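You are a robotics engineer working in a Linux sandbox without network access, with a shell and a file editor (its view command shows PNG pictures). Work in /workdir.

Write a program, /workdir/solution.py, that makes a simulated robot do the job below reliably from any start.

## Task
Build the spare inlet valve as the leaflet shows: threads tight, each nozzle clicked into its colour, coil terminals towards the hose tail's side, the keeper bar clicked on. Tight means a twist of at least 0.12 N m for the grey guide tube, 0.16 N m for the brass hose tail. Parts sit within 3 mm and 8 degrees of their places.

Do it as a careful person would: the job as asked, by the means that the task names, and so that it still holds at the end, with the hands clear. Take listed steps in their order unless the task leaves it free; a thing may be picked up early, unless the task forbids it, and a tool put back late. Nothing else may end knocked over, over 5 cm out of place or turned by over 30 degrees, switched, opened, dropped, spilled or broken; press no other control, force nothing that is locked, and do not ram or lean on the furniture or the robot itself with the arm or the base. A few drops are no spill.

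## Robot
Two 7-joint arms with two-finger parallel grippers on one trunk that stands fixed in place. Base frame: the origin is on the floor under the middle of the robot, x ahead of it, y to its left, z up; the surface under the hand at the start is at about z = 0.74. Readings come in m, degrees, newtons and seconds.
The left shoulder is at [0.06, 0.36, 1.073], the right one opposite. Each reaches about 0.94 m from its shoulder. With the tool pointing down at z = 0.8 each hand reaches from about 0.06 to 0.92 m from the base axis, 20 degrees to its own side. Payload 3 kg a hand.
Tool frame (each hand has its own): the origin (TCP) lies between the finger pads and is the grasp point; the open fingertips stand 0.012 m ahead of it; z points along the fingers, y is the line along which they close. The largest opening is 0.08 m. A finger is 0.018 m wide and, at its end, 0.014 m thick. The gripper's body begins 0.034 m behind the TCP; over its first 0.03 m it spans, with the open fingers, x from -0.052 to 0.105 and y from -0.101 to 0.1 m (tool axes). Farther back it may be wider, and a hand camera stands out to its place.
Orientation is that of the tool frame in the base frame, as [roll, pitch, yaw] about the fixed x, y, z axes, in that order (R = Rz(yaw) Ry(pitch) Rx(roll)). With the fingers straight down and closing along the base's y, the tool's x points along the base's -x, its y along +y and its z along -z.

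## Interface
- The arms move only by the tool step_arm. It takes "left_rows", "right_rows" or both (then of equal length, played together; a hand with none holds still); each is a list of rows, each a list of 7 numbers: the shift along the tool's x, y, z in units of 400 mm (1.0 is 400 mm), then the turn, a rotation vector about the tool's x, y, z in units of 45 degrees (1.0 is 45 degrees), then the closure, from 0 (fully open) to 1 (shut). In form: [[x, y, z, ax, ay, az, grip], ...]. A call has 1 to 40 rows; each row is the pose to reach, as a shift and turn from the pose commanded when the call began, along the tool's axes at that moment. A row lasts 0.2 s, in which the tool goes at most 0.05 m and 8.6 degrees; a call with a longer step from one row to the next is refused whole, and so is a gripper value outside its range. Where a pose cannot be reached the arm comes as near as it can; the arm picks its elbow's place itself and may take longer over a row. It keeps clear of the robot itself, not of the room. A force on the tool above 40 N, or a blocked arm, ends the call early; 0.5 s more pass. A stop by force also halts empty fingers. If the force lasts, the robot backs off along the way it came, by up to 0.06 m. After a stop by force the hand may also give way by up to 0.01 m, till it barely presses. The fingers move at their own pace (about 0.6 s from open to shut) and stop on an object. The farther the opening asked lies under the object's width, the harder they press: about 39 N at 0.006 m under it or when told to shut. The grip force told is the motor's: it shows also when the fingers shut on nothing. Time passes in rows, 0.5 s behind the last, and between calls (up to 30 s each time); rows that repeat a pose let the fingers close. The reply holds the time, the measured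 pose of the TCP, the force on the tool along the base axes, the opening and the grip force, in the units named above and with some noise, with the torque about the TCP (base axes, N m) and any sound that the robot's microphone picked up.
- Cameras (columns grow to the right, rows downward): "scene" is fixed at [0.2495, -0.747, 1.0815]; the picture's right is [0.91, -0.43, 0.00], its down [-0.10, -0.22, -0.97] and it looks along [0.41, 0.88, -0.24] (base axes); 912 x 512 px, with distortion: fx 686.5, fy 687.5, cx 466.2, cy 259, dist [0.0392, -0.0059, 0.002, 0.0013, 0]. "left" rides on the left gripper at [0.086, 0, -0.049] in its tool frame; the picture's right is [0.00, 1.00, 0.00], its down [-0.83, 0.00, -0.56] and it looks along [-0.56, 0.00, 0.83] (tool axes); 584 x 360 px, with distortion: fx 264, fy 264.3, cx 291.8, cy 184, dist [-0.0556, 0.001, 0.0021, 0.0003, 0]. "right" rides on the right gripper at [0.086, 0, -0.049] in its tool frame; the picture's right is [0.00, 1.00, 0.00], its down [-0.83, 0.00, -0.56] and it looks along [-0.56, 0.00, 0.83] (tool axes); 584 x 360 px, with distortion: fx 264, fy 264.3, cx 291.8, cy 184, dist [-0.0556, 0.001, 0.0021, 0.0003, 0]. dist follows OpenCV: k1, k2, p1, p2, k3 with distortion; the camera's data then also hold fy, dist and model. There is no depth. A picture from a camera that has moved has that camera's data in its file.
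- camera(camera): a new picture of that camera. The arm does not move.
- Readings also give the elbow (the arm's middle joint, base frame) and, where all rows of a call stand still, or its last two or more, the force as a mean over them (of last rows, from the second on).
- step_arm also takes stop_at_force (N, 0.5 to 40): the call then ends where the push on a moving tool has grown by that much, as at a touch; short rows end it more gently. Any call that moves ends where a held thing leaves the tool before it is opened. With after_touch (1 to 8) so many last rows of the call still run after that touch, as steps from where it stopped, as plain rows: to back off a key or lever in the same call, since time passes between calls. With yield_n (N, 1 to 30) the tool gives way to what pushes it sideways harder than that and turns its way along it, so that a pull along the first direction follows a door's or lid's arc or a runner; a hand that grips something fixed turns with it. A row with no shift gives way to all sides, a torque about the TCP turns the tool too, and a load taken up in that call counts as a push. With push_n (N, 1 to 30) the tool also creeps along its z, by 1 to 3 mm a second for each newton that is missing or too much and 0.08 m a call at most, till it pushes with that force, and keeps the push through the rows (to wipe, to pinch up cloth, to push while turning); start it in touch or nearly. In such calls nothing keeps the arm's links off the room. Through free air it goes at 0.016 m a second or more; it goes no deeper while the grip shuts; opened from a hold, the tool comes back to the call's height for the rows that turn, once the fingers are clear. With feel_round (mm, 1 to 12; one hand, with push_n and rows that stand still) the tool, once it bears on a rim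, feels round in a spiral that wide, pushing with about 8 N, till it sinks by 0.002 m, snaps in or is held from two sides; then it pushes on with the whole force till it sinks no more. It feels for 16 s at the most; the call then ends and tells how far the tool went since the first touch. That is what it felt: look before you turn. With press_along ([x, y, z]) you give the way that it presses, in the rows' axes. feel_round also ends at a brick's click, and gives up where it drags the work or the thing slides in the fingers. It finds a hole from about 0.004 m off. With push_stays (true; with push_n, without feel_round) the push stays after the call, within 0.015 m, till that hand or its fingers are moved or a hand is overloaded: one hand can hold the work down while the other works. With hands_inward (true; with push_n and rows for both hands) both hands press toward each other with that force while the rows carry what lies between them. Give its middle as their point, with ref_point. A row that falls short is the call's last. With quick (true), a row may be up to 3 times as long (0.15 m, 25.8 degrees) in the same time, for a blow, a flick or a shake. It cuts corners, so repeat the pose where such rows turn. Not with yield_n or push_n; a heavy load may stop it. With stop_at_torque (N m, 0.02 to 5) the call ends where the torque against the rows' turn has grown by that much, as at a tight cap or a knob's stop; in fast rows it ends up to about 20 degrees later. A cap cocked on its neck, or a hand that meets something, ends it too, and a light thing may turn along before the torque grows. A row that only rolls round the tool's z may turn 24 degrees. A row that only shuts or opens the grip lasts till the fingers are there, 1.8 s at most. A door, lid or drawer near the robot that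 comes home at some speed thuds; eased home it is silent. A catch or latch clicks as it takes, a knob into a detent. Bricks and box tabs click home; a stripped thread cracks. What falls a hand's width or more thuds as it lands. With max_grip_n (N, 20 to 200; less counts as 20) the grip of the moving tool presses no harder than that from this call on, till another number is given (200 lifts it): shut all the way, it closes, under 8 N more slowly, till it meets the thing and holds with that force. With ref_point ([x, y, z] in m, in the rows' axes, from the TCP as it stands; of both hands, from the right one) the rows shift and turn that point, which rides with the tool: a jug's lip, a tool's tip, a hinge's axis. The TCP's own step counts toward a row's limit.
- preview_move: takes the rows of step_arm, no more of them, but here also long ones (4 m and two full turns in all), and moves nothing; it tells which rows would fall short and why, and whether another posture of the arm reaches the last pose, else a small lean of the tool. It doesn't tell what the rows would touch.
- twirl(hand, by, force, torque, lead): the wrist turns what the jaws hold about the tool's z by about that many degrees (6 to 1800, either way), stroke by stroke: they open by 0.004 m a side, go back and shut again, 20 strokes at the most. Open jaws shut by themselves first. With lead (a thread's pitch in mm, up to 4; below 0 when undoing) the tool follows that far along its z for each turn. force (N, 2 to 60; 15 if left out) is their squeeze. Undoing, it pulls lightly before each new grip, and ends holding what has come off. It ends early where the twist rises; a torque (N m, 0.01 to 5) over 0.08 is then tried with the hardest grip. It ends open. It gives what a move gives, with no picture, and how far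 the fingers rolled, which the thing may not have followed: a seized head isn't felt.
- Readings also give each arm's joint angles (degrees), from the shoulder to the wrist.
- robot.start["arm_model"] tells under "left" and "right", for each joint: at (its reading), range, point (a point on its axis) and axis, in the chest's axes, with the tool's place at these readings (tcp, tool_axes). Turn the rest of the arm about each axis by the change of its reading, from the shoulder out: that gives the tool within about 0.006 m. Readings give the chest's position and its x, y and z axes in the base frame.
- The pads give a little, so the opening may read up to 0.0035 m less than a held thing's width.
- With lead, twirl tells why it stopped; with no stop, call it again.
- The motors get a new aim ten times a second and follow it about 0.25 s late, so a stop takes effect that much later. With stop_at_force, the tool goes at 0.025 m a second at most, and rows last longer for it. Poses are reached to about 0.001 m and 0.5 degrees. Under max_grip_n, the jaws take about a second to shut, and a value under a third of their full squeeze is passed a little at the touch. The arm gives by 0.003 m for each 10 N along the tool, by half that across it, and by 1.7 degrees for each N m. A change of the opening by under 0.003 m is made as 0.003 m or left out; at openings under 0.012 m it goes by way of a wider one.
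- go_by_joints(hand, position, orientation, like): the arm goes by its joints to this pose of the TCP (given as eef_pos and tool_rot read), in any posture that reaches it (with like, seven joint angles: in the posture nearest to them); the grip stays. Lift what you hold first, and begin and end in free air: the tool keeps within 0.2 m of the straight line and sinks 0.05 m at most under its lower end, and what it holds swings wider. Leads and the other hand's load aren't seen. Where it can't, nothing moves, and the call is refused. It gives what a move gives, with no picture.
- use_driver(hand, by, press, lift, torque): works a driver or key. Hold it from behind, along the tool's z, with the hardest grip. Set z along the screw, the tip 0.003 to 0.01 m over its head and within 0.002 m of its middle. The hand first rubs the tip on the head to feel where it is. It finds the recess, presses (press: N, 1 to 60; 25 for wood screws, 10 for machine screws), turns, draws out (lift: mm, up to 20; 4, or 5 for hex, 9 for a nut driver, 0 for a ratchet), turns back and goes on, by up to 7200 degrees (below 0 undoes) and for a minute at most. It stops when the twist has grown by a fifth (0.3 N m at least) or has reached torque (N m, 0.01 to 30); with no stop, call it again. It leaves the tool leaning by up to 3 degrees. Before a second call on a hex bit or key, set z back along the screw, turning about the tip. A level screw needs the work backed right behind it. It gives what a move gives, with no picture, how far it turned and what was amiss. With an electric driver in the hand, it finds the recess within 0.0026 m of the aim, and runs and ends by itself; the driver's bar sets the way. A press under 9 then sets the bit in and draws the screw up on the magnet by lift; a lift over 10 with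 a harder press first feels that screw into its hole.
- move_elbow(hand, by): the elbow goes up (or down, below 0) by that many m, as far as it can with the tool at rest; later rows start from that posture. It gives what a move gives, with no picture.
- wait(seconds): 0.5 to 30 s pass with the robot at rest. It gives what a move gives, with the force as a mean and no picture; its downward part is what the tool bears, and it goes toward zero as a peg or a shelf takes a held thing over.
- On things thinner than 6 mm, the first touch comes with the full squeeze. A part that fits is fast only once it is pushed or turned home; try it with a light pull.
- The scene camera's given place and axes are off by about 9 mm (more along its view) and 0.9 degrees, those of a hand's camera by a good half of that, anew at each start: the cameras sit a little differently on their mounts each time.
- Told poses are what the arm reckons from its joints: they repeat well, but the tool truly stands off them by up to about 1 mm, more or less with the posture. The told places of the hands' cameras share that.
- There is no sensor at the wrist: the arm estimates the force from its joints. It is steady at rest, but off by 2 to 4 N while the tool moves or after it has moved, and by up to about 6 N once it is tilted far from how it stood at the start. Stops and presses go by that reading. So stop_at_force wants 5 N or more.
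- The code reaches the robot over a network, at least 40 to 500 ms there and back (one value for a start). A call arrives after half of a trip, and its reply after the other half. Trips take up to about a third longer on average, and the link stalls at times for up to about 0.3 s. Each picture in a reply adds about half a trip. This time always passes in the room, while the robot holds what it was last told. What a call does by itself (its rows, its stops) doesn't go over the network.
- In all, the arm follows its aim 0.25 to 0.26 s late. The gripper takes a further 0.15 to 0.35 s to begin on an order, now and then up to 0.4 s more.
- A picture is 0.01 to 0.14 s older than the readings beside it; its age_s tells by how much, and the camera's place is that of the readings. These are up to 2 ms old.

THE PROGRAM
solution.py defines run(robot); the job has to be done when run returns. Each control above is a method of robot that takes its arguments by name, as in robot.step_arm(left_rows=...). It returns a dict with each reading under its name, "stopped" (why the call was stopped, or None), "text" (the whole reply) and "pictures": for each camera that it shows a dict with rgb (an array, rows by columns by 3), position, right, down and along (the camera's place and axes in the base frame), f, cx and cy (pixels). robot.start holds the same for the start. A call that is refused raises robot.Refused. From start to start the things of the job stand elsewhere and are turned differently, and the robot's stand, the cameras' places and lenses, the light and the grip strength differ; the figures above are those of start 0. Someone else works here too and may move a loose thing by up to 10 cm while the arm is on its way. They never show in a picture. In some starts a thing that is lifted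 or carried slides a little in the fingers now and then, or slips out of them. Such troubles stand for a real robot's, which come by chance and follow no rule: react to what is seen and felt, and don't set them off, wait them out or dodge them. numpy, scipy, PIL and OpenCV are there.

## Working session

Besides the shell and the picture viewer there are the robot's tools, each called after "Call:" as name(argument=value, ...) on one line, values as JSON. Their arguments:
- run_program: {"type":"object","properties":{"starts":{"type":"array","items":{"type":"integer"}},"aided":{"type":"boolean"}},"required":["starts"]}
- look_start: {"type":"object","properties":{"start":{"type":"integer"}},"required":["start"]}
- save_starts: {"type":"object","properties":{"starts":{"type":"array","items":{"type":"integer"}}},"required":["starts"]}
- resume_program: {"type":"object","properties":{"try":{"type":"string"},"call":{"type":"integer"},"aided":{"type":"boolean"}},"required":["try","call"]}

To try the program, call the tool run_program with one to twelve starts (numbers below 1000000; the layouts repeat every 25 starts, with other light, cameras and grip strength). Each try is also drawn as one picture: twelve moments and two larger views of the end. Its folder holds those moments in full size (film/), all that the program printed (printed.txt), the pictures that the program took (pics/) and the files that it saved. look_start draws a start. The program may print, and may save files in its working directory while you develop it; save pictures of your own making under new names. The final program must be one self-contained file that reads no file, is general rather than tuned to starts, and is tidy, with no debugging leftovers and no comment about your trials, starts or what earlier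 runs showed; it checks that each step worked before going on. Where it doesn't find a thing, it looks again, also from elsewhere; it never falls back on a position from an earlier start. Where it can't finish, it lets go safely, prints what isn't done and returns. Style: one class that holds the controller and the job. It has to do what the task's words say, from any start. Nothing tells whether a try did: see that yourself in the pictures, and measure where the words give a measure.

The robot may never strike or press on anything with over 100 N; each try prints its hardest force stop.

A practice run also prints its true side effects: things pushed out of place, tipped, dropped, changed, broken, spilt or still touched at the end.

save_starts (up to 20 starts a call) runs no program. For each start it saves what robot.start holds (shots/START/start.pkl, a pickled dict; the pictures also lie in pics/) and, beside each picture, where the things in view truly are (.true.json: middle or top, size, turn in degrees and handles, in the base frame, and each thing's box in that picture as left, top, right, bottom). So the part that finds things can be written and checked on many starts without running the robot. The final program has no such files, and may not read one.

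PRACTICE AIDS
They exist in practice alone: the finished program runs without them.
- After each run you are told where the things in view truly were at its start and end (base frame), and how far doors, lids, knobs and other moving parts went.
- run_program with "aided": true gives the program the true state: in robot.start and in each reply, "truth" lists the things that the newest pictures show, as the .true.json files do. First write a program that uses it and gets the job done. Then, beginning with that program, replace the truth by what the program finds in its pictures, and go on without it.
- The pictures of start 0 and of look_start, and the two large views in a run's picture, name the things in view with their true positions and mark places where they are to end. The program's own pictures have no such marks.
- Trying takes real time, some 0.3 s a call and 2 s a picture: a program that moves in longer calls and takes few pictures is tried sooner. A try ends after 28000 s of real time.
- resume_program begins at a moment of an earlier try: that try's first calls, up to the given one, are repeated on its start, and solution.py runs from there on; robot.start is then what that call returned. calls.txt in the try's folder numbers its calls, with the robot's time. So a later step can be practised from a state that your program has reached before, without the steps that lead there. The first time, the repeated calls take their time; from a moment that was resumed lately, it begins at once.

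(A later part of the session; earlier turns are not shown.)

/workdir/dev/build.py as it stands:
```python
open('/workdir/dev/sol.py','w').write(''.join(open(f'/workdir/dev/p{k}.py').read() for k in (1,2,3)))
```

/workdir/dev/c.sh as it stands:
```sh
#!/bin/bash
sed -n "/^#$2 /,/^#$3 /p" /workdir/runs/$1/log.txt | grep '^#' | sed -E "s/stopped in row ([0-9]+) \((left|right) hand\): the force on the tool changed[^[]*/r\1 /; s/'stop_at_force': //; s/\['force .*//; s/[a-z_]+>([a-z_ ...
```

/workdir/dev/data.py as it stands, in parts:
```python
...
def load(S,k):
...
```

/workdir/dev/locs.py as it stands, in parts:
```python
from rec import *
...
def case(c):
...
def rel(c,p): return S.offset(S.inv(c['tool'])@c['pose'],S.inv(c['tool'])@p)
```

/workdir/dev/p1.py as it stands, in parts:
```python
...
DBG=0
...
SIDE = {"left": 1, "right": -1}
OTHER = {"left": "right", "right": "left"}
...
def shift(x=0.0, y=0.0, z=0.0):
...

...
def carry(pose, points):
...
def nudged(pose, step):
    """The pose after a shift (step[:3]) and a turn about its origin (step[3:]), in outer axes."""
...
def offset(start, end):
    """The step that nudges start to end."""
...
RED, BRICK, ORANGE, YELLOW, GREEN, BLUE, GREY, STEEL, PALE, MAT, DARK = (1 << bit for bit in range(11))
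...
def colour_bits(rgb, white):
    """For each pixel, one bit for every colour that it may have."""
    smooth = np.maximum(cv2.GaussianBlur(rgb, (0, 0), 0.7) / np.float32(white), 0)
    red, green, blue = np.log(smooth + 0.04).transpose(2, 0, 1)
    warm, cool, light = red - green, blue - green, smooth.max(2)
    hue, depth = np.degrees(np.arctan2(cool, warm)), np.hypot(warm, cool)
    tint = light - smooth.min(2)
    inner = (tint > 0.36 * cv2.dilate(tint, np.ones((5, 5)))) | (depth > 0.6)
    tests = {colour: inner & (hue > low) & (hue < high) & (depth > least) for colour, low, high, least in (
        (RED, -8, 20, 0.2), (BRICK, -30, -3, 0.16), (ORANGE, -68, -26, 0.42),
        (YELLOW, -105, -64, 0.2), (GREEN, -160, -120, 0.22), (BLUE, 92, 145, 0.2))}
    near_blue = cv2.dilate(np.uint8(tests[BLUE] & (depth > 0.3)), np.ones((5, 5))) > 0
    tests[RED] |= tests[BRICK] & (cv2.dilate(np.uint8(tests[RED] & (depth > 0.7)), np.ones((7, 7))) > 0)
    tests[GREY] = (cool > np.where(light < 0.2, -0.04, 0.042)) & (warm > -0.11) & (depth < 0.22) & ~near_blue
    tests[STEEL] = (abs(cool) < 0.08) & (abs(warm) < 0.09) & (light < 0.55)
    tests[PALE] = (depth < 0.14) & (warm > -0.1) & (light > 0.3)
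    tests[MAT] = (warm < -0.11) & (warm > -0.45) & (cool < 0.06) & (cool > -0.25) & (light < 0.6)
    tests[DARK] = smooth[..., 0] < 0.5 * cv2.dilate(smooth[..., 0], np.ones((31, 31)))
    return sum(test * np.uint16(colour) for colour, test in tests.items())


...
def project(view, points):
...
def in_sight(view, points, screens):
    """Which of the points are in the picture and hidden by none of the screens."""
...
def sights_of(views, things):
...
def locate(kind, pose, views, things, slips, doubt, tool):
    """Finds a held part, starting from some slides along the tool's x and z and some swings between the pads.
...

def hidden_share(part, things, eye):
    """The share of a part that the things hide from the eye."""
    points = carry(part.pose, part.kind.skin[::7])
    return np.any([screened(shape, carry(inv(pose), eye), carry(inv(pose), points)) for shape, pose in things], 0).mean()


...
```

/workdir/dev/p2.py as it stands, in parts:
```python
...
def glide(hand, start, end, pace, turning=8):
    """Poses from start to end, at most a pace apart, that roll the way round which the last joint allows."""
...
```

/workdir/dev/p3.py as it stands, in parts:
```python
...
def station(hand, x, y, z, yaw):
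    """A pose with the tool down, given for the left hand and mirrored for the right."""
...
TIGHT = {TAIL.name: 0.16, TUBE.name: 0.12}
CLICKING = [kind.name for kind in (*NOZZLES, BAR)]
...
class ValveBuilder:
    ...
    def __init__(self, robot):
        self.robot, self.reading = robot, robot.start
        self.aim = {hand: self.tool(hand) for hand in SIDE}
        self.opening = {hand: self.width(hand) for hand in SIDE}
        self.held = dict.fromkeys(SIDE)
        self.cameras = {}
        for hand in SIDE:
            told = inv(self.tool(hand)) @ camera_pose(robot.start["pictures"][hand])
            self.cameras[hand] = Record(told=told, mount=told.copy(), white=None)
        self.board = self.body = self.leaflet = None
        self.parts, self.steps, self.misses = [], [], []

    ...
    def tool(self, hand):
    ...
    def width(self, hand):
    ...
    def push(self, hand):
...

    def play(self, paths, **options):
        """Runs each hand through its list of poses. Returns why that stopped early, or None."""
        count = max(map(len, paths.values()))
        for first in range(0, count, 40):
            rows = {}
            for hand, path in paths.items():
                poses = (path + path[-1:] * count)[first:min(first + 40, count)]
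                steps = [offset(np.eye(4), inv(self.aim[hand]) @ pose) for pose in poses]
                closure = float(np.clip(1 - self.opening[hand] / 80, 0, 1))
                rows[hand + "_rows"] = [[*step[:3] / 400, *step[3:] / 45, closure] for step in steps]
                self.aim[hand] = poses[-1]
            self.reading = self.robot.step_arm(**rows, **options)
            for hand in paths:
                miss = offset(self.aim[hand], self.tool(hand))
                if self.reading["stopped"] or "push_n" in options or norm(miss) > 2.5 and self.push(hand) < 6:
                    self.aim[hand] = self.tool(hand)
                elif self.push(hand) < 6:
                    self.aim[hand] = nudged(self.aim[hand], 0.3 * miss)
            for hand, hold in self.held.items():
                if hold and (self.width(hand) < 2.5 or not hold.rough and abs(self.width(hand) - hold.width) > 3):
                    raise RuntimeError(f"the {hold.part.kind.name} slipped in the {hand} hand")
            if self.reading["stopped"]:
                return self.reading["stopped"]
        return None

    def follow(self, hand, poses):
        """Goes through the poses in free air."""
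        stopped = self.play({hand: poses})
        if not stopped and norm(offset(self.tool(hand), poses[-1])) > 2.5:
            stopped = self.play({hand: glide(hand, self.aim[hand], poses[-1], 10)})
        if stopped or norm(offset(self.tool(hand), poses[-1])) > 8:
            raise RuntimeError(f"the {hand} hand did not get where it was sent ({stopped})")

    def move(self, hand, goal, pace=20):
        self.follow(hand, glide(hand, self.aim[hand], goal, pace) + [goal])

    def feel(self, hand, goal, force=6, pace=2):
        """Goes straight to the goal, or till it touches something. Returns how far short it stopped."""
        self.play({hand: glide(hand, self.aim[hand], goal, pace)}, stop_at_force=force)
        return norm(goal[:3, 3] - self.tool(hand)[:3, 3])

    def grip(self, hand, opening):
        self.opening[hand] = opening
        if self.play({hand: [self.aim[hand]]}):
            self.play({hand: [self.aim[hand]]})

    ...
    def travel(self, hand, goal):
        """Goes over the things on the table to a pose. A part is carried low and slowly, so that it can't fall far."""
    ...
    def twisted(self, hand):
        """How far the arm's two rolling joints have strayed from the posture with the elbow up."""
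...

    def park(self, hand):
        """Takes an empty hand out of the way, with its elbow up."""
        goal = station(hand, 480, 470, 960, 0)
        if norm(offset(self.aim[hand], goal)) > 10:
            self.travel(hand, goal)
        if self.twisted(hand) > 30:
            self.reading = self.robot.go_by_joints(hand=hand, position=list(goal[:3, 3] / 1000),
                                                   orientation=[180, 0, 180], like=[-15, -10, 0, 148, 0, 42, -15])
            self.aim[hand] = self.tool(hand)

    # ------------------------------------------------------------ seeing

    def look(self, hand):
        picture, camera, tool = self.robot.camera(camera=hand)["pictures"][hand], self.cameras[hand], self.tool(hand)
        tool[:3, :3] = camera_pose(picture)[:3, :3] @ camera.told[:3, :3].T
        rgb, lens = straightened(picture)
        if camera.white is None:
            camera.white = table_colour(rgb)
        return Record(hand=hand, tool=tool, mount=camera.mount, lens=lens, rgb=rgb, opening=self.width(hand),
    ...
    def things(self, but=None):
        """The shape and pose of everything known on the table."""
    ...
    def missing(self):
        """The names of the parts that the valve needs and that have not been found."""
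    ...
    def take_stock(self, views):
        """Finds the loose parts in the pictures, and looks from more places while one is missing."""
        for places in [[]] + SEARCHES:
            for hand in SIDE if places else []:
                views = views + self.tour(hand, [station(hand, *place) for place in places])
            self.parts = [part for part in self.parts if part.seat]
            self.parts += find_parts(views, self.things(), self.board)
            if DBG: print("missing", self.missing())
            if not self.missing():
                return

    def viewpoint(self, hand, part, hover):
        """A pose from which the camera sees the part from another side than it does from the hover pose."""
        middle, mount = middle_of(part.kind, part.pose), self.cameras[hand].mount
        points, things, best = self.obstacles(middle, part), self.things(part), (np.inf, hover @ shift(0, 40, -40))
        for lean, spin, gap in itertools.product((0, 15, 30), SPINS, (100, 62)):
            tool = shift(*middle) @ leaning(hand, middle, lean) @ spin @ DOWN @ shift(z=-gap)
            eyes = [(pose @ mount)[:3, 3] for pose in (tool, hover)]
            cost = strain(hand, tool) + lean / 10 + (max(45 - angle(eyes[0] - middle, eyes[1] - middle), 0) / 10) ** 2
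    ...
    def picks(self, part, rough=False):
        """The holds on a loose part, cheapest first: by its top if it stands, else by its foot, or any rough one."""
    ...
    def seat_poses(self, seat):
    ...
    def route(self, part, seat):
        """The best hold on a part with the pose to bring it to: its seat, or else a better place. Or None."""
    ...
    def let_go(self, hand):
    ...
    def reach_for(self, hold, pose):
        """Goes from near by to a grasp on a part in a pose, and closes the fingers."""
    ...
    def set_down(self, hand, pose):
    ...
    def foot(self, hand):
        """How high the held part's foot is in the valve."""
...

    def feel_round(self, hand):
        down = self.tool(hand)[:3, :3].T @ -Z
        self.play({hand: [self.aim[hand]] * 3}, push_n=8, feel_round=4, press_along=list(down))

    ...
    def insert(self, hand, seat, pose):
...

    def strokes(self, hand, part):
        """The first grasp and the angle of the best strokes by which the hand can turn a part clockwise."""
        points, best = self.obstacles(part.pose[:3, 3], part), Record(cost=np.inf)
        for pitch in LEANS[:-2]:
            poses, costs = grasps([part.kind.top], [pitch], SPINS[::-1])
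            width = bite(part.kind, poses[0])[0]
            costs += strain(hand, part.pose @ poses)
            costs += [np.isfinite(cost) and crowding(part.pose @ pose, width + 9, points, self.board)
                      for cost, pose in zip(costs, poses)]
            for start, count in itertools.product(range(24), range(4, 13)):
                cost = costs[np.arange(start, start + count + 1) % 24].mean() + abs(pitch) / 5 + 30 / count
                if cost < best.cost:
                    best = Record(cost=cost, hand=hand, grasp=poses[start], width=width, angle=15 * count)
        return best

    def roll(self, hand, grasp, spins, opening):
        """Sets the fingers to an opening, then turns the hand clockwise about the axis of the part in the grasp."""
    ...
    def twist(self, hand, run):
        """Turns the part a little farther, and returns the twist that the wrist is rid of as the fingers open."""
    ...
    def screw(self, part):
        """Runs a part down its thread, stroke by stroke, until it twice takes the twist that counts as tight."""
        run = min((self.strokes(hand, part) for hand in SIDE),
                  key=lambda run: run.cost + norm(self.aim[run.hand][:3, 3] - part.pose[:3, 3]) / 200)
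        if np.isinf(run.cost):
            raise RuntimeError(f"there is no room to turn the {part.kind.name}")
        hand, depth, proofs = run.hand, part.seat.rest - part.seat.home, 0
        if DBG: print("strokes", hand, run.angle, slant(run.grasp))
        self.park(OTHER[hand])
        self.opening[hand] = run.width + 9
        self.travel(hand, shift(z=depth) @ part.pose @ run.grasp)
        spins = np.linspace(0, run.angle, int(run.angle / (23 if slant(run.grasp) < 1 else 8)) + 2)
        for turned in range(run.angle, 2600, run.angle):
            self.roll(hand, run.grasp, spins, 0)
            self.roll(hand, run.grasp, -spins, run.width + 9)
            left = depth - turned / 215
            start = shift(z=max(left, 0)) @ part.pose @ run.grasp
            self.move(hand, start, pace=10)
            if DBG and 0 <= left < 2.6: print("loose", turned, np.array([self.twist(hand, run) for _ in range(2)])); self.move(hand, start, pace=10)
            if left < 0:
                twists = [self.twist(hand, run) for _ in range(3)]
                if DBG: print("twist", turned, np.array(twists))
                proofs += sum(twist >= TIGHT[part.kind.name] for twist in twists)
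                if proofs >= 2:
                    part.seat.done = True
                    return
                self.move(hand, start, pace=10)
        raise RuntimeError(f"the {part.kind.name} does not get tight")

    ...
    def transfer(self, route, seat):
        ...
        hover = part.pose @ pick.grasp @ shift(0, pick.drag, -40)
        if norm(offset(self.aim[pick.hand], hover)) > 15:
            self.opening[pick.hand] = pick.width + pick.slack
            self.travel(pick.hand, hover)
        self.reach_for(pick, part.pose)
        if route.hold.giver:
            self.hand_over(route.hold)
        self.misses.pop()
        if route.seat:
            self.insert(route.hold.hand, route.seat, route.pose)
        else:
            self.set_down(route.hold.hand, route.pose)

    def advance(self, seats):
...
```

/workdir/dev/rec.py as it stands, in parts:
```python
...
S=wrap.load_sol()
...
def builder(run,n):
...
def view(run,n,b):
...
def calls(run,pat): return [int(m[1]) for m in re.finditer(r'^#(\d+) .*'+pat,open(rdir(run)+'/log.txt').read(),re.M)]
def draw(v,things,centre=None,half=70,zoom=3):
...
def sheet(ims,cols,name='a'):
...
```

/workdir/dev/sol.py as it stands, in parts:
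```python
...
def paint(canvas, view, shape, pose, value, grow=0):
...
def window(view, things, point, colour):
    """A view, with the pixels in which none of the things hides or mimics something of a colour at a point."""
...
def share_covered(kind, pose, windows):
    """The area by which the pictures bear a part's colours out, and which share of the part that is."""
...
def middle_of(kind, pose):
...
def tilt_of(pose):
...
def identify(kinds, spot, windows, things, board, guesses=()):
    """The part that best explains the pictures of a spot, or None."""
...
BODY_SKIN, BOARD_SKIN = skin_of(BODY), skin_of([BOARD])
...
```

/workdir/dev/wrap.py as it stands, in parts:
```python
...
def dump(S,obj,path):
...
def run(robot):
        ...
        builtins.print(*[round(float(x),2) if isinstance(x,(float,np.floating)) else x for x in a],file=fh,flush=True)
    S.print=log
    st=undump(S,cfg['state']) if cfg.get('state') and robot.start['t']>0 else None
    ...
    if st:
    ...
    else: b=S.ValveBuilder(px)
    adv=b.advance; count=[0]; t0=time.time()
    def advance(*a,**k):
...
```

```bash
cd /workdir/dev && python3 - <<'E'
s=open('p3.py').read()
def rep(a,b,new):
    global s
    i=s.index(a); j=s.index(b,i); s=s[:i]+new+s[j:]
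rep('    def play(self','    def move(self','''    def play(self, paths, **options):
        """Runs each hand through its list of up to 40 poses. Returns why that stopped early, or None."""
        count, rows = max(map(len, paths.values())), {}
        for hand, path in paths.items():
            steps = [offset(np.eye(4), inv(self.aim[hand]) @ pose) for pose in (path + path[-1:] * count)[:count]]
            closure = float(np.clip(1 - self.opening[hand] / 80, 0, 1))
            rows[hand + "_rows"] = [[*step[:3] / 400, *step[3:] / 45, closure] for step in steps]
        self.reading = self.robot.step_arm(**rows, **options)
        self.clicked |= "heard: snap" in self.reading["text"] or "heard: click" in self.reading["text"]
        for hand, path in paths.items():
            miss, free = offset(path[-1], self.tool(hand)), self.push(hand) < 6
            if self.reading["stopped"] or "push_n" in options or free and norm(miss) > 2.5:
                self.aim[hand] = self.tool(hand)
            else:
                self.aim[hand] = nudged(path[-1], 0.3 * miss * free)
        for hand, hold in self.held.items():
            if hold and (self.width(hand) < 2.5 or not hold.rough and abs(self.width(hand) - hold.width) > 3):
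                raise RuntimeError(f"the {hold.part.kind.name} slipped in the {hand} hand")
        return self.reading["stopped"]

    def follow(self, hand, poses):
        """Goes through the poses in free air."""
        while poses:
            leg, poses = poses[:40], poses[40:]
            stopped = self.play({hand: leg})
            if not stopped and norm(offset(self.tool(hand), leg[-1])) > 2.5:
                stopped = self.play({hand: glide(hand, self.aim[hand], leg[-1], 10)[:40]})
            if stopped or norm(offset(self.tool(hand), leg[-1])) > 8:
                raise RuntimeError(f"the {hand} hand did not get where it was sent ({stopped or 'out of reach'})")
            poses = poses and glide(hand, self.aim[hand], poses[0], 40) + poses[1:]

''')
rep('    def feel(self','    def grip(self','''    def feel(self, hand, goal, force=6, pace=2):
        """Goes straight to the goal, or till it touches something. Returns how far short it stopped."""
        pace = max(pace, norm(goal[:3, 3] - self.aim[hand][:3, 3]) / 39)
        self.play({hand: glide(hand, self.aim[hand], goal, pace)}, stop_at_force=force)
        return norm(goal[:3, 3] - self.tool(hand)[:3, 3])

''')
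rep('    def park(self','    # ------------------------------------------------------------ seeing','''    def park(self, hand):
        """Takes an empty hand out of the way, with its elbow up."""
        goal = station(hand, 480, 470, 960, 0)
        if self.twisted(hand) > 100:
            self.feel(hand, shift(z=max(960 - self.aim[hand][2, 3], 0)) @ self.aim[hand], force=20, pace=10)
        elif norm(offset(self.aim[hand], goal)) > 10:
            self.travel(hand, goal)
        if self.twisted(hand) > 30 and self.aim[hand][2, 3] > 890:
            self.reading = self.robot.go_by_joints(hand=hand, position=list(goal[:3, 3] / 1000),
                                                   orientation=[180, 0, 180], like=[-15, -10, 0, 148, 0, 42, -15])
            self.aim[hand] = self.tool(hand)

''')
s=s.replace('''        self.held = dict.fromkeys(SIDE)
''','''        self.held, self.clicked = dict.fromkeys(SIDE), False
''')
rep('    def feel_round(self','    def strokes(self','''    def touch(self, hand, seat):
        """Lowers the held part till it bears on something. Returns how far above its first rest in the seat that is."""
        self.feel(hand, shift(z=seat.home - 6 - self.foot(hand)) @ self.aim[hand])
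        return self.foot(hand) - seat.rest

    def enter(self, hand, seat):
        """Lowers the held part into its seat, feeling for that if it bears on a rim. Returns whether it went in."""
        levels, down = [self.touch(hand, seat)], list(self.tool(hand)[:3, :3].T @ -Z)
        while levels[-1] > 2.2 and len(levels) < 4 and (len(levels) == 1 or levels[-2] - levels[-1] > 2):
            self.play({hand: [self.aim[hand]] * 3}, push_n=8, feel_round=4, press_along=down)
            levels.append(self.touch(hand, seat))
        if DBG: print("foot", np.array(levels))
        return seat.home - seat.rest - 4.5 < levels[-1] < (12 if levels[0] - levels[-1] > 3.5 else 4.5)

    def click(self, hand, seat):
        """Presses down harder and harder, holding the line, till the catch is heard or the part goes no deeper."""
        spot = self.tool(hand)[:3, 3]
        for _ in range(16):
            if self.clicked or self.push(hand) > 31 or self.foot(hand) < seat.home - 6:
                break
            if self.play({hand: [shift(*0.7 * (spot - self.tool(hand)[:3, 3])[:2], -1.5) @ self.aim[hand]]}):
                break
        self.play({hand: glide(hand, self.aim[hand], self.tool(hand), 4)})
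        if DBG: print("click", self.clicked, self.foot(hand) - seat.home)

    def caught(self, hand):
        """Whether the valve comes along with a light pull on the held part."""
        hold, start, before = self.held[hand], self.tool(hand), self.look(hand)
        self.feel(hand, shift(z=6) @ start, force=10)
        after, pull = self.look(hand), self.tool(hand)[2, 3] - start[2, 3]
        self.feel(hand, start, force=10)
        points = np.vstack([carry(self.body, BODY_SKIN)] + [
            carry(part.pose, part.kind.skin) for part in self.parts if part.seat and part is not hold.part])
        points = points[norm(points[:, :2] - start[:2, 3], axis=1) < 70]
        screens = sights_of([before], [(hold.part.kind.shape, start @ inv(hold.grasp)), *self.things(hold.part)])[0][1]
        rise = rise_of(points[in_sight(before, points, screens)], before, after)
        if DBG: print("caught", pull, rise)
        return pull < 3 or rise > 0.4 * pull

    def seat_held(self, hand, seat, pose):
        """Brings the held part home from above its seat and lets go. If that fails, it is drawn out again."""
        part, self.clicked = self.held[hand].part, False
        home = self.enter(hand, seat)
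        if home and part.kind.name in CLICKING:
            self.click(hand, seat)
            home = self.clicked
        if DBG and home and self.pulls: self.caught(hand)
        if not (home or self.caught(hand)):
            part.seat = None
            self.move(hand, shift(z=seat.entry + 8 - self.foot(hand)) @ self.aim[hand], pace=5)
            raise RuntimeError(f"the {part.kind.name} did not go into its seat")
        part.pose, part.seat, seat.done = pose, seat, part.kind.name not in TIGHT
        self.let_go(hand)

    def reseat(self, part):
        """Grips a part that is in its seat but not home, sets it straight and brings it home."""
        pose = min(self.seat_poses(part.seat), key=lambda pose: norm(offset(pose, part.pose)))
        holds = [hold for hold in self.picks(part) if not hold.drag]
        if not holds:
            raise RuntimeError(f"the {part.kind.name} cannot be reached in its seat")
        hold, hand = holds[0], holds[0].hand
        self.park(OTHER[hand])
        self.opening[hand] = hold.width + hold.slack
        self.travel(hand, part.pose @ hold.grasp @ shift(z=-40))
        self.reach_for(hold, part.pose)
        self.feel(hand, shift(z=part.pose[2, 3] - pose[2, 3]) @ pose @ hold.grasp, force=12)
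        self.seat_held(hand, part.seat, pose)

''')
s=s.replace('''        if route.seat:
            self.insert(route.hold.hand, route.seat, route.pose)
        else:
            self.set_down(route.hold.hand, route.pose)
''','''        hand = route.hold.hand
        if route.seat:
            self.travel(hand, shift(z=seat.entry - seat.home) @ route.pose @ route.hold.grasp)
            self.seat_held(hand, seat, route.pose)
        else:
            self.set_down(hand, route.pose)
''')
s=s.replace('''            self.roll(hand, run.grasp, spins, 0)
            self.roll(hand, run.grasp, -spins, run.width + 9)
''','''            self.roll(hand, run.grasp, spins, 0)
            if abs(self.width(hand) - run.width) > 4.5:
                part.seat = None
                raise RuntimeError(f"the {part.kind.name} is not in its seat")
            self.roll(hand, run.grasp, -spins, run.width + 9)
''')
s=s.replace('''            if DBG and 0 <= left < 2.6: print("loose", turned, np.array([self.twist(hand, run) for _ in range(2)])); self.move(hand, start, pace=10)
''','')
open('p3.py','w').write(s)
s=open('p1.py').read()
s=s.replace('''def hidden_share(''','''def rise_of(points, before, after):
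    """How far the points have risen from one view to the next."""
    def colours(view, spots):
        return cv2.remap(view.smooth, np.float32(project(view, spots))[None], None, cv2.INTER_LINEAR)

    return min(np.arange(0, 7, 0.5),
               key=lambda rise: abs(colours(after, points + rise * Z) - colours(before, points)).mean())


def hidden_share(''')
open('p1.py','w').write(s)
s=open('wrap.py').read()
s=s.replace("    adv=b.advance;","    b.pulls=cfg.get('pulls'); b.clicked=False\n    adv=b.advance;")
open('wrap.py','w').write(s)
E
cat ../tmp/ho.out; grep -h "heard" ../runs/01[56]*/log.txt | sed -E 's/^#[0-9]+ t[0-9]+ ([^ ]*) .*(heard[^]]*)\]/\1 \2/' | sort | uniq -c; python3 -c "
import pickle
r=pickle.load(open('/workdir/runs/016_start9/rec/626.pkl','rb'))[2]; print([l for l in r['text'].split('\n') if 'heard' in l], [k for k in r if 'heard' in k or 'sound' in k])
r=pickle.load(open('/workdir/runs/016_start9/rec/625.pkl','rb'))[2]; print([l for l in r['text'].split('\n') if 'heard' in l], [k for k in r if 'heard' in k or 'sound' in k])"
```

```text
015_start0 3
015_start1 13
015_start2 20
015_start3 29
015_start4 32
015_start6 38
      1 insert>let_go>grip heard: thud'
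     12 insert>lower>click heard: snap'
      1 insert>lower>feel heard: thud'
      1 park>travel>follow heard: thud'
     13 transfer>insert>click heard: snap'
      1 transfer>insert>feel_round heard: snap'
['heard: snap'] ['heard']
[] []
```

```bash
cd /workdir/dev && python3 -c "
import pickle
print(repr(pickle.load(open('/workdir/runs/016_start9/rec/626.pkl','rb'))[2]['heard']))" && python3 - <<'E'
s=open('p3.py').read()
s=s.replace('''"heard: snap" in self.reading["text"] or "heard: click" in self.reading["text"]''','''any(sound in str(self.reading.get("heard")) for sound in ("snap", "click"))''')
s=s.replace('''        self.feel(hand, shift(z=6) @ start, force=10)''','''        self.feel(hand, shift(z=6) @ start, force=18)''')
s=s.replace('''            if not self.missing():
                return
''','''            if not self.missing():
                break
        for seat in itertools.chain(*self.steps):
            home = self.seat_poses(seat)[0]
            for part in self.parts:
                if (part.kind is seat.kind and not part.seat and tilt_of(part.pose) < 15
                        and norm(offset(home, part.pose)[:3] * [1, 1, 0.5]) < 4
                        and not any(other.seat is seat for other in self.parts)):
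                    part.seat, part.pose = seat, home if part.kind.name in TIGHT else part.pose
''')
open('p3.py','w').write(s)
E
./c.sh 016_start11 408 416; cat > t_x.py <<'E'
from rec import *
run='016_start11'; S.DBG=2
cs=[n for n in calls(run,'cam') if 405<n<=415]; print(cs)
b=builder(run,cs[-1]); vs=[view(run,n,b) for n in cs[-2:]]
part=min([p for p in b.parts if p.kind is S.TUBE and not p.seat],key=lambda p:S.norm(p.pose[:3,3]-vs[1].tool[:3,3]))
print(part.pose[:3,3],S.tilt_of(part.pose),part.share,part.support,[ (np.array(t['centre'])*1000,t.get('tilt')) for t in vs[1].truth if 'tube' in t['name']])
mid=S.middle_of(part.kind,part.pose); th=b.things(part)
W=[S.window(v,th,mid,part.kind.colour) for v in vs]
print(S.share_covered(part.kind,part.pose,W)); f=S.identify([part.kind],mid,W,th,b.board,[part.pose]); print(f and f.pose[:3,3])
ims=[]
for v,(_,c) in zip(vs,W):
    ims.append(draw(v,[(part.kind.shape,part.pose)],mid,110,2))
    w=S.Record(**vars(v)); w.rgb=np.float32(np.dstack([(v.bits&S.GREY>0)*200,c*100,c*100])); w.white=np.array([220]); ims.append(draw(w,[],mid,110,2))
sheet(ims,2)
E
python3 t_x.py
```

```text
'snap'
#408 t985 twist>grip R[1] 757.7,-15.5,824.0 F-0,1,2 Tz-0.13 w20.8/0
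#409 t987 twist>roll R[6] 757.4,-15.1,824.0 F-1,1,0 Tz0.16 w12.9/33
#410 t989 twist>grip R[1] 757.4,-15.2,823.9 F-1,1,0 Tz-0.03 w20.8/0
#411 t996 travel>follow R[22] 478.2,-468.8,960.4 F0,0,2 Tz-0.07 w20.8/0
#412 t1000 travel>follow L[18] 867.0,281.1,818.6 F0,-1,1 Tz0.02 w36.2/0
#413 inspect>look cam left
#414 t1004 travel>follow L[13] 858.5,301.4,804.6 F-0,0,1 Tz0.04 w36.2/0
#415 inspect>look cam left
#416 t1007 clear_hands>feel L[8] 851.3,306.9,839.0 F1,1,-0 Tz-0.31 w36.2/0 {20}
[413, 415]
[893.97 270.13 758.38] 91.61268420380408 0.6880778197604309 0.4924059784428275 [(array([758.,  36., 803.]), 0), (array([758., -16., 803.]), 0), (array([758.,  88., 803.]), 0), (array([876., 291., 758.]), 91)]
(np.float64(640.3455849117703), np.float64(0.5337748344370861))
     guide tube 847 0.59 0.17 1.0 97 136
     guide tube 864 0.59 0.2 1.0 97 141
     guide tube 909 0.6 0.26 1.0 93 139
     guide tube 595 0.52 0.14 1.0 92 139
None
```

View /workdir/tmp/a.png

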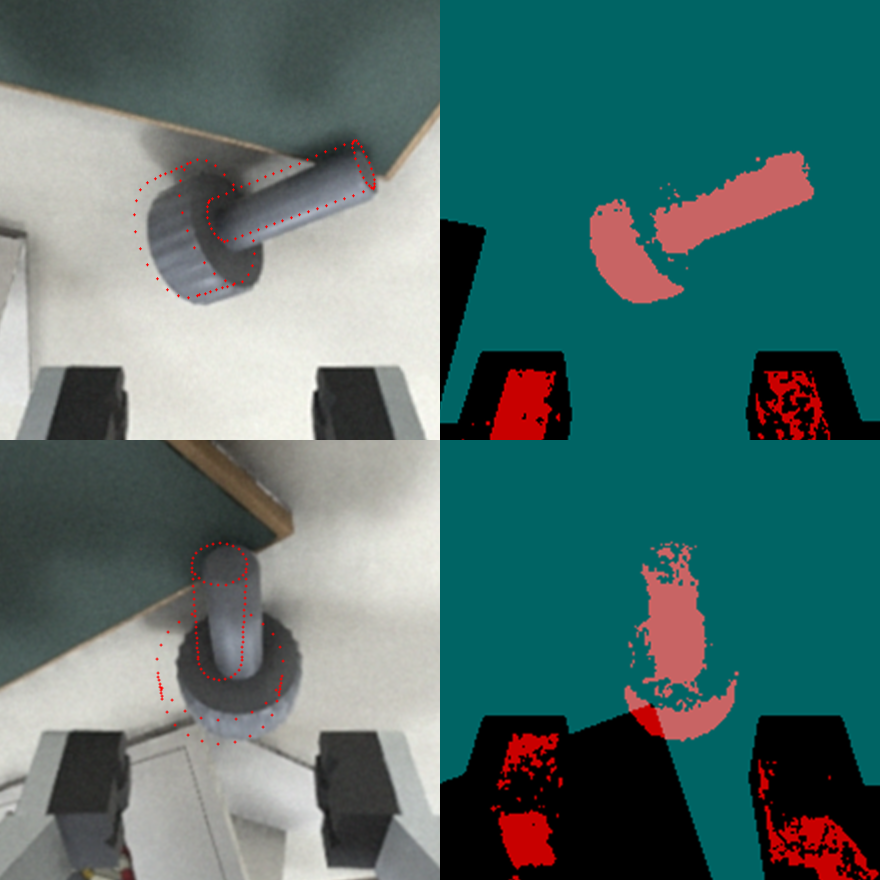

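```bash
cd /workdir/dev && cat > t_insp.py <<'E'
"collects inspect view pairs (kind filter) -> tmp/insp.pkl"
from rec import *
out=[]
for d in sorted(glob.glob('/workdir/runs/01[56]_*')):
    run=os.path.basename(d); cs=calls(run,'inspect>look cam')
    for a,n in zip(cs,cs[1:]):
        if n-a>4: continue
        b=builder(run,a)
        if not hasattr(b,'board'): b.board=b.body
        vs=[view(run,k,b) for k in (a,n)]; tip=S.carry(vs[1].tool,[0,0,40])
        loose=[p for p in b.parts if not p.seat]
        part=min(loose,key=lambda p:S.norm(S.middle_of(p.kind,p.pose)-tip))
        if S.norm(S.middle_of(part.kind,part.pose)-tip)>45 and part.kind is not S.BAR: continue
        out.append(dict(run=run,n=n,kind=part.kind.name,pose=part.pose,tool=vs[1].tool,board=b.board,things=[([dict(vars(s)) for s in sh],p) for sh,p in b.things(part)],truth=vs[1].truth,
            views=[dict(hand=v.hand,tool=v.tool,mount=v.mount.copy(),opening=v.opening,white=v.white,n=k) for v,k in zip(vs,(a,n))]))
pickle.dump(out,open('/workdir/tmp/insp.pkl','wb')); print(len(out))
E
python3 t_insp.py; cat > t_x.py <<'E'
from locs import *
I=[c for c in pickle.load(open('/workdir/tmp/insp.pkl','rb')) if c['kind']=='guide tube']
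A,B=[],[]
for c in I:
    kind,pose,vs,things,tool=case(c); mid=S.middle_of(kind,pose)
    W=[S.window(v,things,mid,kind.colour) for v in vs]; f=S.identify([kind],mid,W,things,c['board'],[pose])
    print(c['run'][2:],c['n'],f and '%.2f/%.2f'%(f.share,f.support),end=' | ')
    if not f or f.support<.3: continue
    for v,clear in W:
        m=np.zeros(clear.shape,np.uint8); S.paint(m,v,kind.shape,f.pose,1)
        sm=np.maximum(cv2.GaussianBlur(v.rgb,(0,0),.7)/np.float32(v.white),0); r,g,bl=np.log(sm+.04).transpose(2,0,1)
        F=np.dstack([r-g,bl-g,sm.max(2),v.bits&S.GREY>0])
        A.append(F[(cv2.erode(m,np.ones((3,3)))>0)&(clear>0)]); B.append(F[(cv2.dilate(m,np.ones((41,41)))>0)&(cv2.dilate(m,np.ones((5,5)))==0)&(clear>0)])
pickle.dump((A,B),open('/workdir/tmp/grey.pkl','wb'))
A,B=np.vstack(A),np.vstack(B); print(A[:,3].mean(),B[:,3].mean())
for lo,hi in zip((0,.1,.15,.2,.25,.3,.35,.4,.5,.6,.7,.85),(.1,.15,.2,.25,.3,.35,.4,.5,.6,.7,.85,2)):
    a=A[(A[:,2]>=lo)&(A[:,2]<hi)]; b=B[(B[:,2]>=lo)&(B[:,2]<hi)]; b2=b[(b[:,0]>-.11)&(np.hypot(b[:,0],b[:,1])<.22)]
    if len(a) and len(b2): print(lo,'tube %.3f'%(len(a)/len(A)),'cool',np.percentile(a[:,1],[5,25,50]),'warm',np.percentile(a[:,0],[2,50]),'bg %.3f'%(len(b2)/len(A)),'cool',np.percentile(b2[:,1],[50,75,95]),'warm',np.percentile(b2[:,0],[25,50]))
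E
python3 t_x.py; cat ../tmp/ho.out | tail -1
```

```text
179
5_start0 164 0.94/0.32 | 5_start0 223 0.94/0.35 | 5_start0 290 0.95/0.35 | 5_start0 347 0.89/0.32 | 5_start1 217 0.92/0.39 | 5_start1 274 0.76/0.48 | 5_start1 347 0.87/0.45 | 5_start1 419 0.72/0.45 | 5_start2 189 0.95/0.36 | 5_start2 246 0.96/0.43 | 5_start2 303 0.83/0.56 | 5_start2 373 0.89/0.36 | 5_start3 190 0.95/0.43 | 5_start3 249 0.90/0.52 | 5_start3 329 0.91/0.40 | 5_start3 401 0.89/0.31 | 5_start6 163 0.95/0.33 | 5_start6 220 0.93/0.42 | 5_start6 292 0.92/0.36 | 5_start6 361 0.84/0.49 | 6_start11 212 0.94/0.33 | 6_start11 272 0.96/0.40 | 6_start11 343 0.82/0.44 | 6_start11 415 None | 6_start11 440 0.74/0.44 | 6_start11 450 0.95/0.46 | 6_start5 30 0.83/0.32 | 6_start7 204 0.93/0.36 | 6_start7 263 0.80/0.49 | 6_start7 334 0.76/0.48 | 6_start7 405 0.81/0.45 | 6_start8 201 0.94/0.43 | 6_start8 260 0.84/0.31 | 6_start8 332 None | 6_start8 409 0.85/0.45 | 6_start9 204 0.95/0.41 | 6_start9 263 0.94/0.35 | 6_start9 322 0.84/0.30 | 6_start9 392 0.89/0.33 | 0.92710954 0.00080072635
0 tube 0.013 cool [-0.04  0.02  0.06] warm [-0.11 -0.02] bg 0.000 cool [-0.12 -0.08 -0.04] warm [-0.04  0.  ]
0.1 tube 0.028 cool [0.   0.05 0.08] warm [-0.1  -0.04] bg 0.001 cool [-0.09 -0.04  0.01] warm [-0.09 -0.04]
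0.15 tube 0.046 cool [0.01 0.06 0.09] warm [-0.1  -0.04] bg 0.002 cool [-0.08 -0.03  0.03] warm [-0.09 -0.03]
0.2 tube 0.049 cool [0.02 0.06 0.09] warm [-0.12 -0.04] bg 0.004 cool [-0.06 -0.03  0.02] warm [-0.08 -0.01]
0.25 tube 0.056 cool [0.02 0.05 0.08] warm [-0.11 -0.04] bg 0.008 cool [-0.04 -0.01  0.02] warm [-0.04  0.01]
0.3 tube 0.060 cool [0.02 0.05 0.07] warm [-0.1  -0.04] bg 0.012 cool [-0.03 -0.01  0.02] warm [-0.01  0.01]
0.35 tube 0.067 cool [0.03 0.05 0.07] warm [-0.09 -0.04] bg 0.019 cool [-0.02 -0.    0.02] warm [-0.    0.01]
0.4 tube 0.181 cool [0.03 0.06 0.07] warm [-0.07 -0.04] bg 0.047 cool [-0.01 -0.    0.02] warm [-0.    0.01]
0.5 tube 0.237 cool [0.04 0.07 0.08] warm [-0.06 -0.04] bg 0.077 cool [-0.01 -0.    0.01] warm [0.   0.01]
0.6 tube 0.195 cool [0.06 0.08 0.09] warm [-0.06 -0.04] bg 0.112 cool [-0.01 -0.    0.01] warm [-0.    0.01]
0.7 tube 0.067 cool [0.06 0.09 0.1 ] warm [-0.06 -0.04] bg 0.260 cool [-0.01  0.    0.01] warm [-0.  0.]
0.85 tube 0.002 cool [0.02 0.08 0.09] warm [-0.05 -0.04] bg 0.164 cool [-0.    0.    0.01] warm [-0.  0.]
016_start11 64
```

```bash
cd /workdir/dev && cat > t_x.py <<'E'
from locs import *
A,B=pickle.load(open('/workdir/tmp/grey.pkl','rb'))
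c=[c for c in pickle.load(open('/workdir/tmp/insp.pkl','rb')) if c['run']=='016_start11' and c['n']==415][0]
kind,pose,vs,things,tool=case(c)
for v,(x,y) in zip(vs,((245,265),(272,650-440))):
    sm=np.maximum(cv2.GaussianBlur(v.rgb,(0,0),.7)/np.float32(v.white),0); r,g,bl=np.log(sm+.04).transpose(2,0,1)
    cx,cy=S.project(v,S.middle_of(kind,pose)); u,w=int(cx+(x-220)/2),int(cy+(y-220)/2)
    print((r-g)[w-2:w+3,u-2:u+3].mean(),(bl-g)[w-2:w+3,u-2:u+3].mean(),sm[w,u].max(),v.white)
rules={'old':lambda w,c,l:c>np.where(l<.2,-.04,.042),
 'a':lambda w,c,l:c>np.interp(l,[.2,.45],[-.04,.042]),
 'b':lambda w,c,l:c>np.interp(l,[.25,.5],[-.04,.042]),
 'c':lambda w,c,l:c>np.interp(l,[.2,.3,.6],[-.04,0,.042]),
 'd':lambda w,c,l:(c>np.interp(l,[.3,.5],[-.02,.04]))&(c-w>np.interp(l,[.2,.5],[-.02,.04])),
 'e':lambda w,c,l:(c-w/2>np.interp(l,[.2,.55],[-.03,.055])),
 }
for n,f in rules.items():
    g=lambda F:(f(F[:,0],F[:,1],F[:,2])&(F[:,0]>-.11)&(np.hypot(F[:,0],F[:,1])<.22)).sum()
    a=np.array([g(F)/len(F) for F in A]); b=np.array([g(G)/len(F) for F,G in zip(A,B)])
    print(n,np.percentile(a,[0,5,25,50]),np.percentile(b,[50,95,100]).round(3))
E
python3 t_x.py
```

```text
-0.010447201 0.024903832 0.3456128 [185.86 186.48 180.84]
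0.0021648265 0.023101196 0.23347217 [185.86 186.48 180.84]
old [0.61 0.79 0.91 0.96] [0.   0.01 0.02]
a [0.68 0.89 0.95 0.98] [0.   0.03 0.07]
b [0.77 0.91 0.96 0.98] [0.   0.06 0.11]
c [0.83 0.92 0.97 0.99] [0.   0.03 0.11]
d [0.64 0.88 0.95 0.98] [0.   0.02 0.09]
e [0.6  0.89 0.96 0.98] [0.01 0.03 0.11]
```

```bash
cd /workdir/dev && python3 - <<'E'
s=open('p1.py').read()
s=s.replace('''    tests[GREY] = (cool > np.where(light < 0.2, -0.04, 0.042)) & (warm > -0.11) & (depth < 0.22) & ~near_blue
''','''    tests[GREY] = ((cool > np.interp(light, (0.2, 0.3, 0.6), (-0.04, 0, 0.042))) & (warm > -0.11) & (depth < 0.22)
                   & ~near_blue)
''')
open('p1.py','w').write(s)
E
cat t_det.py; cat > t_x.py <<'E'
from locs import *
S.DBG=1
for c in pickle.load(open('/workdir/tmp/locs2.pkl','rb')):
    if len(c['views'])!=2: continue
    kind,pose,vs,things,tool=case(c)
    p,sh=S.locate(kind,pose,vs,things,[range(-6,7,3),range(-3,10,3),(-10,0,10)],[2,1,2,4,8,4],tool)
    mid=S.middle_of(kind,p); T=sorted([t for t in c['truth'] or [] if kind.name[:5] in t['name'] or kind.name[-4:] in t['name']],key=lambda t:S.norm(np.array(t['centre'])*1000-mid))
    t=T and T[0]
    print(c['run'][2:],c['n'],kind.name[:5],'old',rel(c,c['fit'])[[0,2,4]].round(0),'new',rel(c,p)[[0,2,4]].round(1),'%.2f %.2f'%(sh,S.locate.support),t and (round(S.tilt_of(p)-t.get('tilt',0)),(np.array(t['centre'])*1000-S.carry(p,[0,0,kind.length/2])).round(1)),flush=True)
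E
time python3 t_x.py
```

```text
from data import *
import p1 as S
np.set_printoptions(precision=1,suppress=True,linewidth=200)
C=pickle.load(open('/workdir/dev/cals.pkl','rb')); ims=[]
ks=[int(a) for a in sys.argv[1:] if a[0]!="v"] or STARTS; S.DBG=("v" in sys.argv)+2*("vv" in sys.argv)
H={'strainer':14,'plunger':13.5,'guide tube':28,'coil':15}
for k in ks:
    V,M,told,T=load(S,k)
    for h in M: M[h][:]=C[k][h][0]
    B=C[k]['left'][2]; t0=time.time()
    L=S.find_leaflet(V,B); t1=time.time()
    things=[(S.BODY,B),(S.LEAFLET,L)]+[([s],B) for s in S.FIXTURES]
    P=S.find_parts(V,things,B)
    msg=[];used=set()
    for t in T:
        c=np.array(t['centre'])*1e3
        cand=[(S.norm(S.carry(p.pose,[6.75*(p.kind is S.COIL),0,H.get(p.kind.name,10)])-c),i) for i,p in enumerate(P) if all(w in t['name'] for w in p.kind.name.split())]
        d,i=min(cand or [(999,0)])
        if d>10: msg.append(f"MISSING {t['name']} {c}"); continue
        p=P[i]; dt=S.tilt_of(p.pose)-t['tilt']; dy=S.wrapped(S.bearing(p.pose[:,0])-t['yaw']-90) if p.kind is S.COIL and t['tilt']==0 else 0
        if d>1.8 or abs(dt)>5 or abs(dy)>4: msg.append(f"{p.kind.name} d{d:.1f} tilt {t['tilt']}{dt:+.0f} yaw{dy:+.0f}")
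    n=[sum(p.kind is q for p in P) for q in S.KINDS]
    print(k,'%.1f %.1fs'%(t1-t0,time.time()-t1),n,'OK' if n==[1,4,4,1,1,4,1,1,1,1] else 'BAD','min share %.2f sup %.2f'%(min(p.share for p in P),min(p.support for p in P)),msg)
    ims=[draw(S,V[i],things+[(p.kind.shape,p.pose) for p in P],2,[(S.fingers(80),V[i].tool)])[::-1,::-1] for i in (2,3,4,5)]
mont(ims,2,'/workdir/tmp/a.png',.8)
5_start0 356 guide old [-8. -3.  1.] new [ 0.2  0.8 -1.7] 0.96 0.34 (0, array([-0.4,  0.4,  0.3]))
5_start1 166 plung old [-1.  2.  0.] new [-0.3  1.   0.7] 0.90 0.37 (0, array([-0.1,  1. , -0.9]))
5_start1 193 plung old [-1.  3. -2.] new [0.9 1.2 1.4] 0.92 0.40 (3, array([-0. , -0.6,  0.2]))
5_start1 283 guide old [-1.  2. -0.] new [-0.1  1.8 -1. ] 0.84 0.30 (-1, array([-0.1, -1.2, -0. ]))
5_start1 356 guide old [-7.  1. -1.] new [-0.5  1.3 -1.1] 0.80 0.35 (-1, array([-0.6, -0.8,  0.6]))
5_start1 428 guide old [-1.  2. -2.] new [-0.4  1.9 -2.3] 0.85 0.33 (-1, array([-1.1, -0.4, -0. ]))
5_start2 168 plung old [ 1.  3. -4.] new [ 0.9  2.8 -4. ] 0.96 0.50 (-2, array([ 0.2, -0.1, -0.8]))
5_start2 312 guide old [-8.  6. -0.] new [0.7 5.1 1.1] 0.92 0.43 (0, array([ 0.6, -0.7, -0.3]))
5_start2 383 guide old [ 1. -0. -1.] new [ 1.4 -0.4 -1.6] 0.92 0.40 (-1, array([-0.3, -1.5,  0.4]))
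5_start2 715 coil old [ 1. -0.  4.] new [ 0.7 -0.8  5.8] 0.87 0.66 (1, array([7.1, 0.4, 1.3]))
5_start3 166 plung old [-1.  1. -2.] new [-0.1  0.7 -2.1] 0.88 0.33 (-2, array([ 0. , -0.4, -0.1]))
5_start3 258 guide old [-8. -0.  1.] new [-0.1  1.9  0.2] 0.96 0.43 (0, array([0.3, 0.1, 0.7]))
5_start3 339 guide old [ 1. -0. -0.] new [-1.2  1.2  0.2] 0.96 0.38 (0, array([0.1, 1. , 0.8]))
5_start3 411 guide old [ 0. -0.  0.] new [-0.4  1.4  0.2] 0.90 0.39 (0, array([-0.3,  0.3,  0.2]))
5_start4 168 plung old [ 1.  1. -2.] new [ 1.7  1.2 -1.8] 0.94 0.44 (-2, array([ 0.1,  0.1, -0.5]))
5_start4 291 plung old [-0.  1. -3.] new [-0.1  0.8 -2.8] 0.82 0.48 (0, array([ 0.8, -0.4, -0.7]))
5_start6 229 guide old [-7. -4.  1.] new [-0.  -0.5 -0.3] 0.97 0.34 (0, array([-0.6, -0.4,  0.1]))
5_start6 301 guide old [-1. -0. -0.] new [-0.2  0.1 -1. ] 0.92 0.39 (-1, array([-1.1,  1.1, -1. ]))
5_start6 370 guide old [-8.  2.  0.] new [ 0.4  0.4 -1.3] 0.98 0.40 (-1, array([-0.3, -1.8, -0.2]))
6_start7 181 plung old [-1.  2. -3.] new [0.1 0.4 1.4] 0.91 0.37 (2, array([ 0.2, -0.9,  0.2]))
6_start7 272 guide old [ 1. -1. -1.] new [ 1.1 -0.6 -0.8] 0.94 0.36 (-1, array([-0.2, -1.9,  0. ]))
6_start7 343 guide old [ 2. -2. -1.] new [ 2.  -1.6 -0.7] 0.94 0.30 (-1, array([ 0.1, -2.4,  0.1]))
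6_start7 415 guide old [ 3. -0. -1.] new [ 2.5 -0.2 -1. ] 0.95 0.30 (0, array([-0.3, -2.6,  0.4]))
6_start8 178 plung old [ 0.  1. -1.] new [ 0.2  0.7 -1.3] 0.91 0.40 (-2, array([ 0.4,  0.5, -0.9]))
6_start8 269 guide old [ 2.  3. -7.] new [ 1.8  2.8 -6.5] 0.95 0.35 (-1, array([-0.2, -1.4,  0.2]))
6_start8 418 guide old [-1.  1.  0.] new [-0.9  1.2  0.4] 0.94 0.38 (1, array([ 0.1,  0.1, -0.6]))
6_start9 181 plung old [0. 0. 1.] new [0.4 0.4 0.9] 0.87 0.40 (2, array([-0.2, -0.9, -0.1]))
6_start9 331 guide old [ 2. -0. -1.] new [ 1.8 -0.2 -1.3] 0.97 0.35 (-1, array([-0.1, -1.5, -0.2]))
6_start9 401 guide old [-0.  1. -1.] new [-0.2  0.6 -0.9] 0.95 0.38 (0, array([-0.6,  0.4,  0. ]))
6_start11 281 guide old [ 1.  2. -0.] new [ 1.1  1.7 -0.3] 0.96 0.43 (-1, array([0.6, 0. , 0.6]))
6_start11 352 guide old [-3.  1. -0.] new [-2.7  1.1 -0.4] 0.93 0.33 (-1, array([ 0.9,  0.8, -0. ]))
6_start11 459 guide old [1. 0. 0.] new [1.3 0.2 0.3] 0.96 0.40 (0, array([ 0.8, -0.9, -0.3]))
real	0m48.543s
user	0m48.458s
sys	0m0.090s
```

```bash
cd /workdir/dev && time python3 t_det.py 2>&1 | cut -c1-260
```

```text
0 0.4 30.0s [1, 4, 4, 1, 1, 4, 1, 1, 1, 1] OK min share 0.80 sup 0.33 ['green nozzle d0.8 tilt 90-17 yaw+0']
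1 0.4 28.0s [1, 4, 4, 1, 1, 4, 1, 1, 1, 1] OK min share 0.76 sup 0.32 ['coil d2.1 tilt 0+0 yaw-2']
27 0.4 31.8s [1, 4, 4, 1, 1, 4, 1, 1, 1, 1] OK min share 0.80 sup 0.25 ['guide tube d2.0 tilt 90-1 yaw+0']
3 0.4 27.9s [1, 4, 4, 1, 1, 4, 1, 1, 1, 1] OK min share 0.82 sup 0.42 ['guide tube d2.5 tilt 119+0 yaw+0', 'green nozzle d1.2 tilt 90+5 yaw+0', 'guide tube d2.0 tilt 90+1 yaw+0']
4 0.4 28.2s [1, 4, 4, 1, 1, 4, 1, 1, 1, 1] OK min share 0.81 sup 0.38 []
5 0.4 28.9s [1, 4, 4, 1, 1, 4, 1, 1, 1, 1] OK min share 0.81 sup 0.44 []
6 0.4 27.5s [1, 4, 4, 1, 1, 4, 1, 1, 1, 1] OK min share 0.79 sup 0.32 ['coil d0.6 tilt 0+0 yaw+7', 'yellow nozzle d1.4 tilt 90+7 yaw+0']
7 0.4 27.4s [1, 4, 4, 1, 1, 4, 1, 1, 1, 1] OK min share 0.81 sup 0.38 []
8 0.4 27.7s [1, 4, 4, 1, 1, 4, 1, 1, 1, 1] OK min share 0.83 sup 0.40 ['coil d2.0 tilt 90-0 yaw+0']
9 0.4 27.7s [1, 4, 4, 1, 1, 4, 1, 1, 1, 1] OK min share 0.84 sup 0.25 ['guide tube d2.9 tilt 0+8 yaw+0']
10 0.4 29.0s [1, 5, 4, 1, 1, 4, 1, 1, 1, 1] BAD min share 0.72 sup 0.24 ['plunger d2.2 tilt 106+2 yaw+0', 'guide tube d1.9 tilt 105-1 yaw+0', 'guide tube d2.0 tilt 105-2 yaw+0']
11 0.4 28.4s [1, 4, 4, 1, 1, 4, 1, 1, 1, 1] OK min share 0.79 sup 0.33 ['guide tube d1.8 tilt 105-3 yaw+0', 'green nozzle d1.2 tilt 90+8 yaw+0']
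real	5m55.169s
user	6m2.271s
sys	0m5.040s
```

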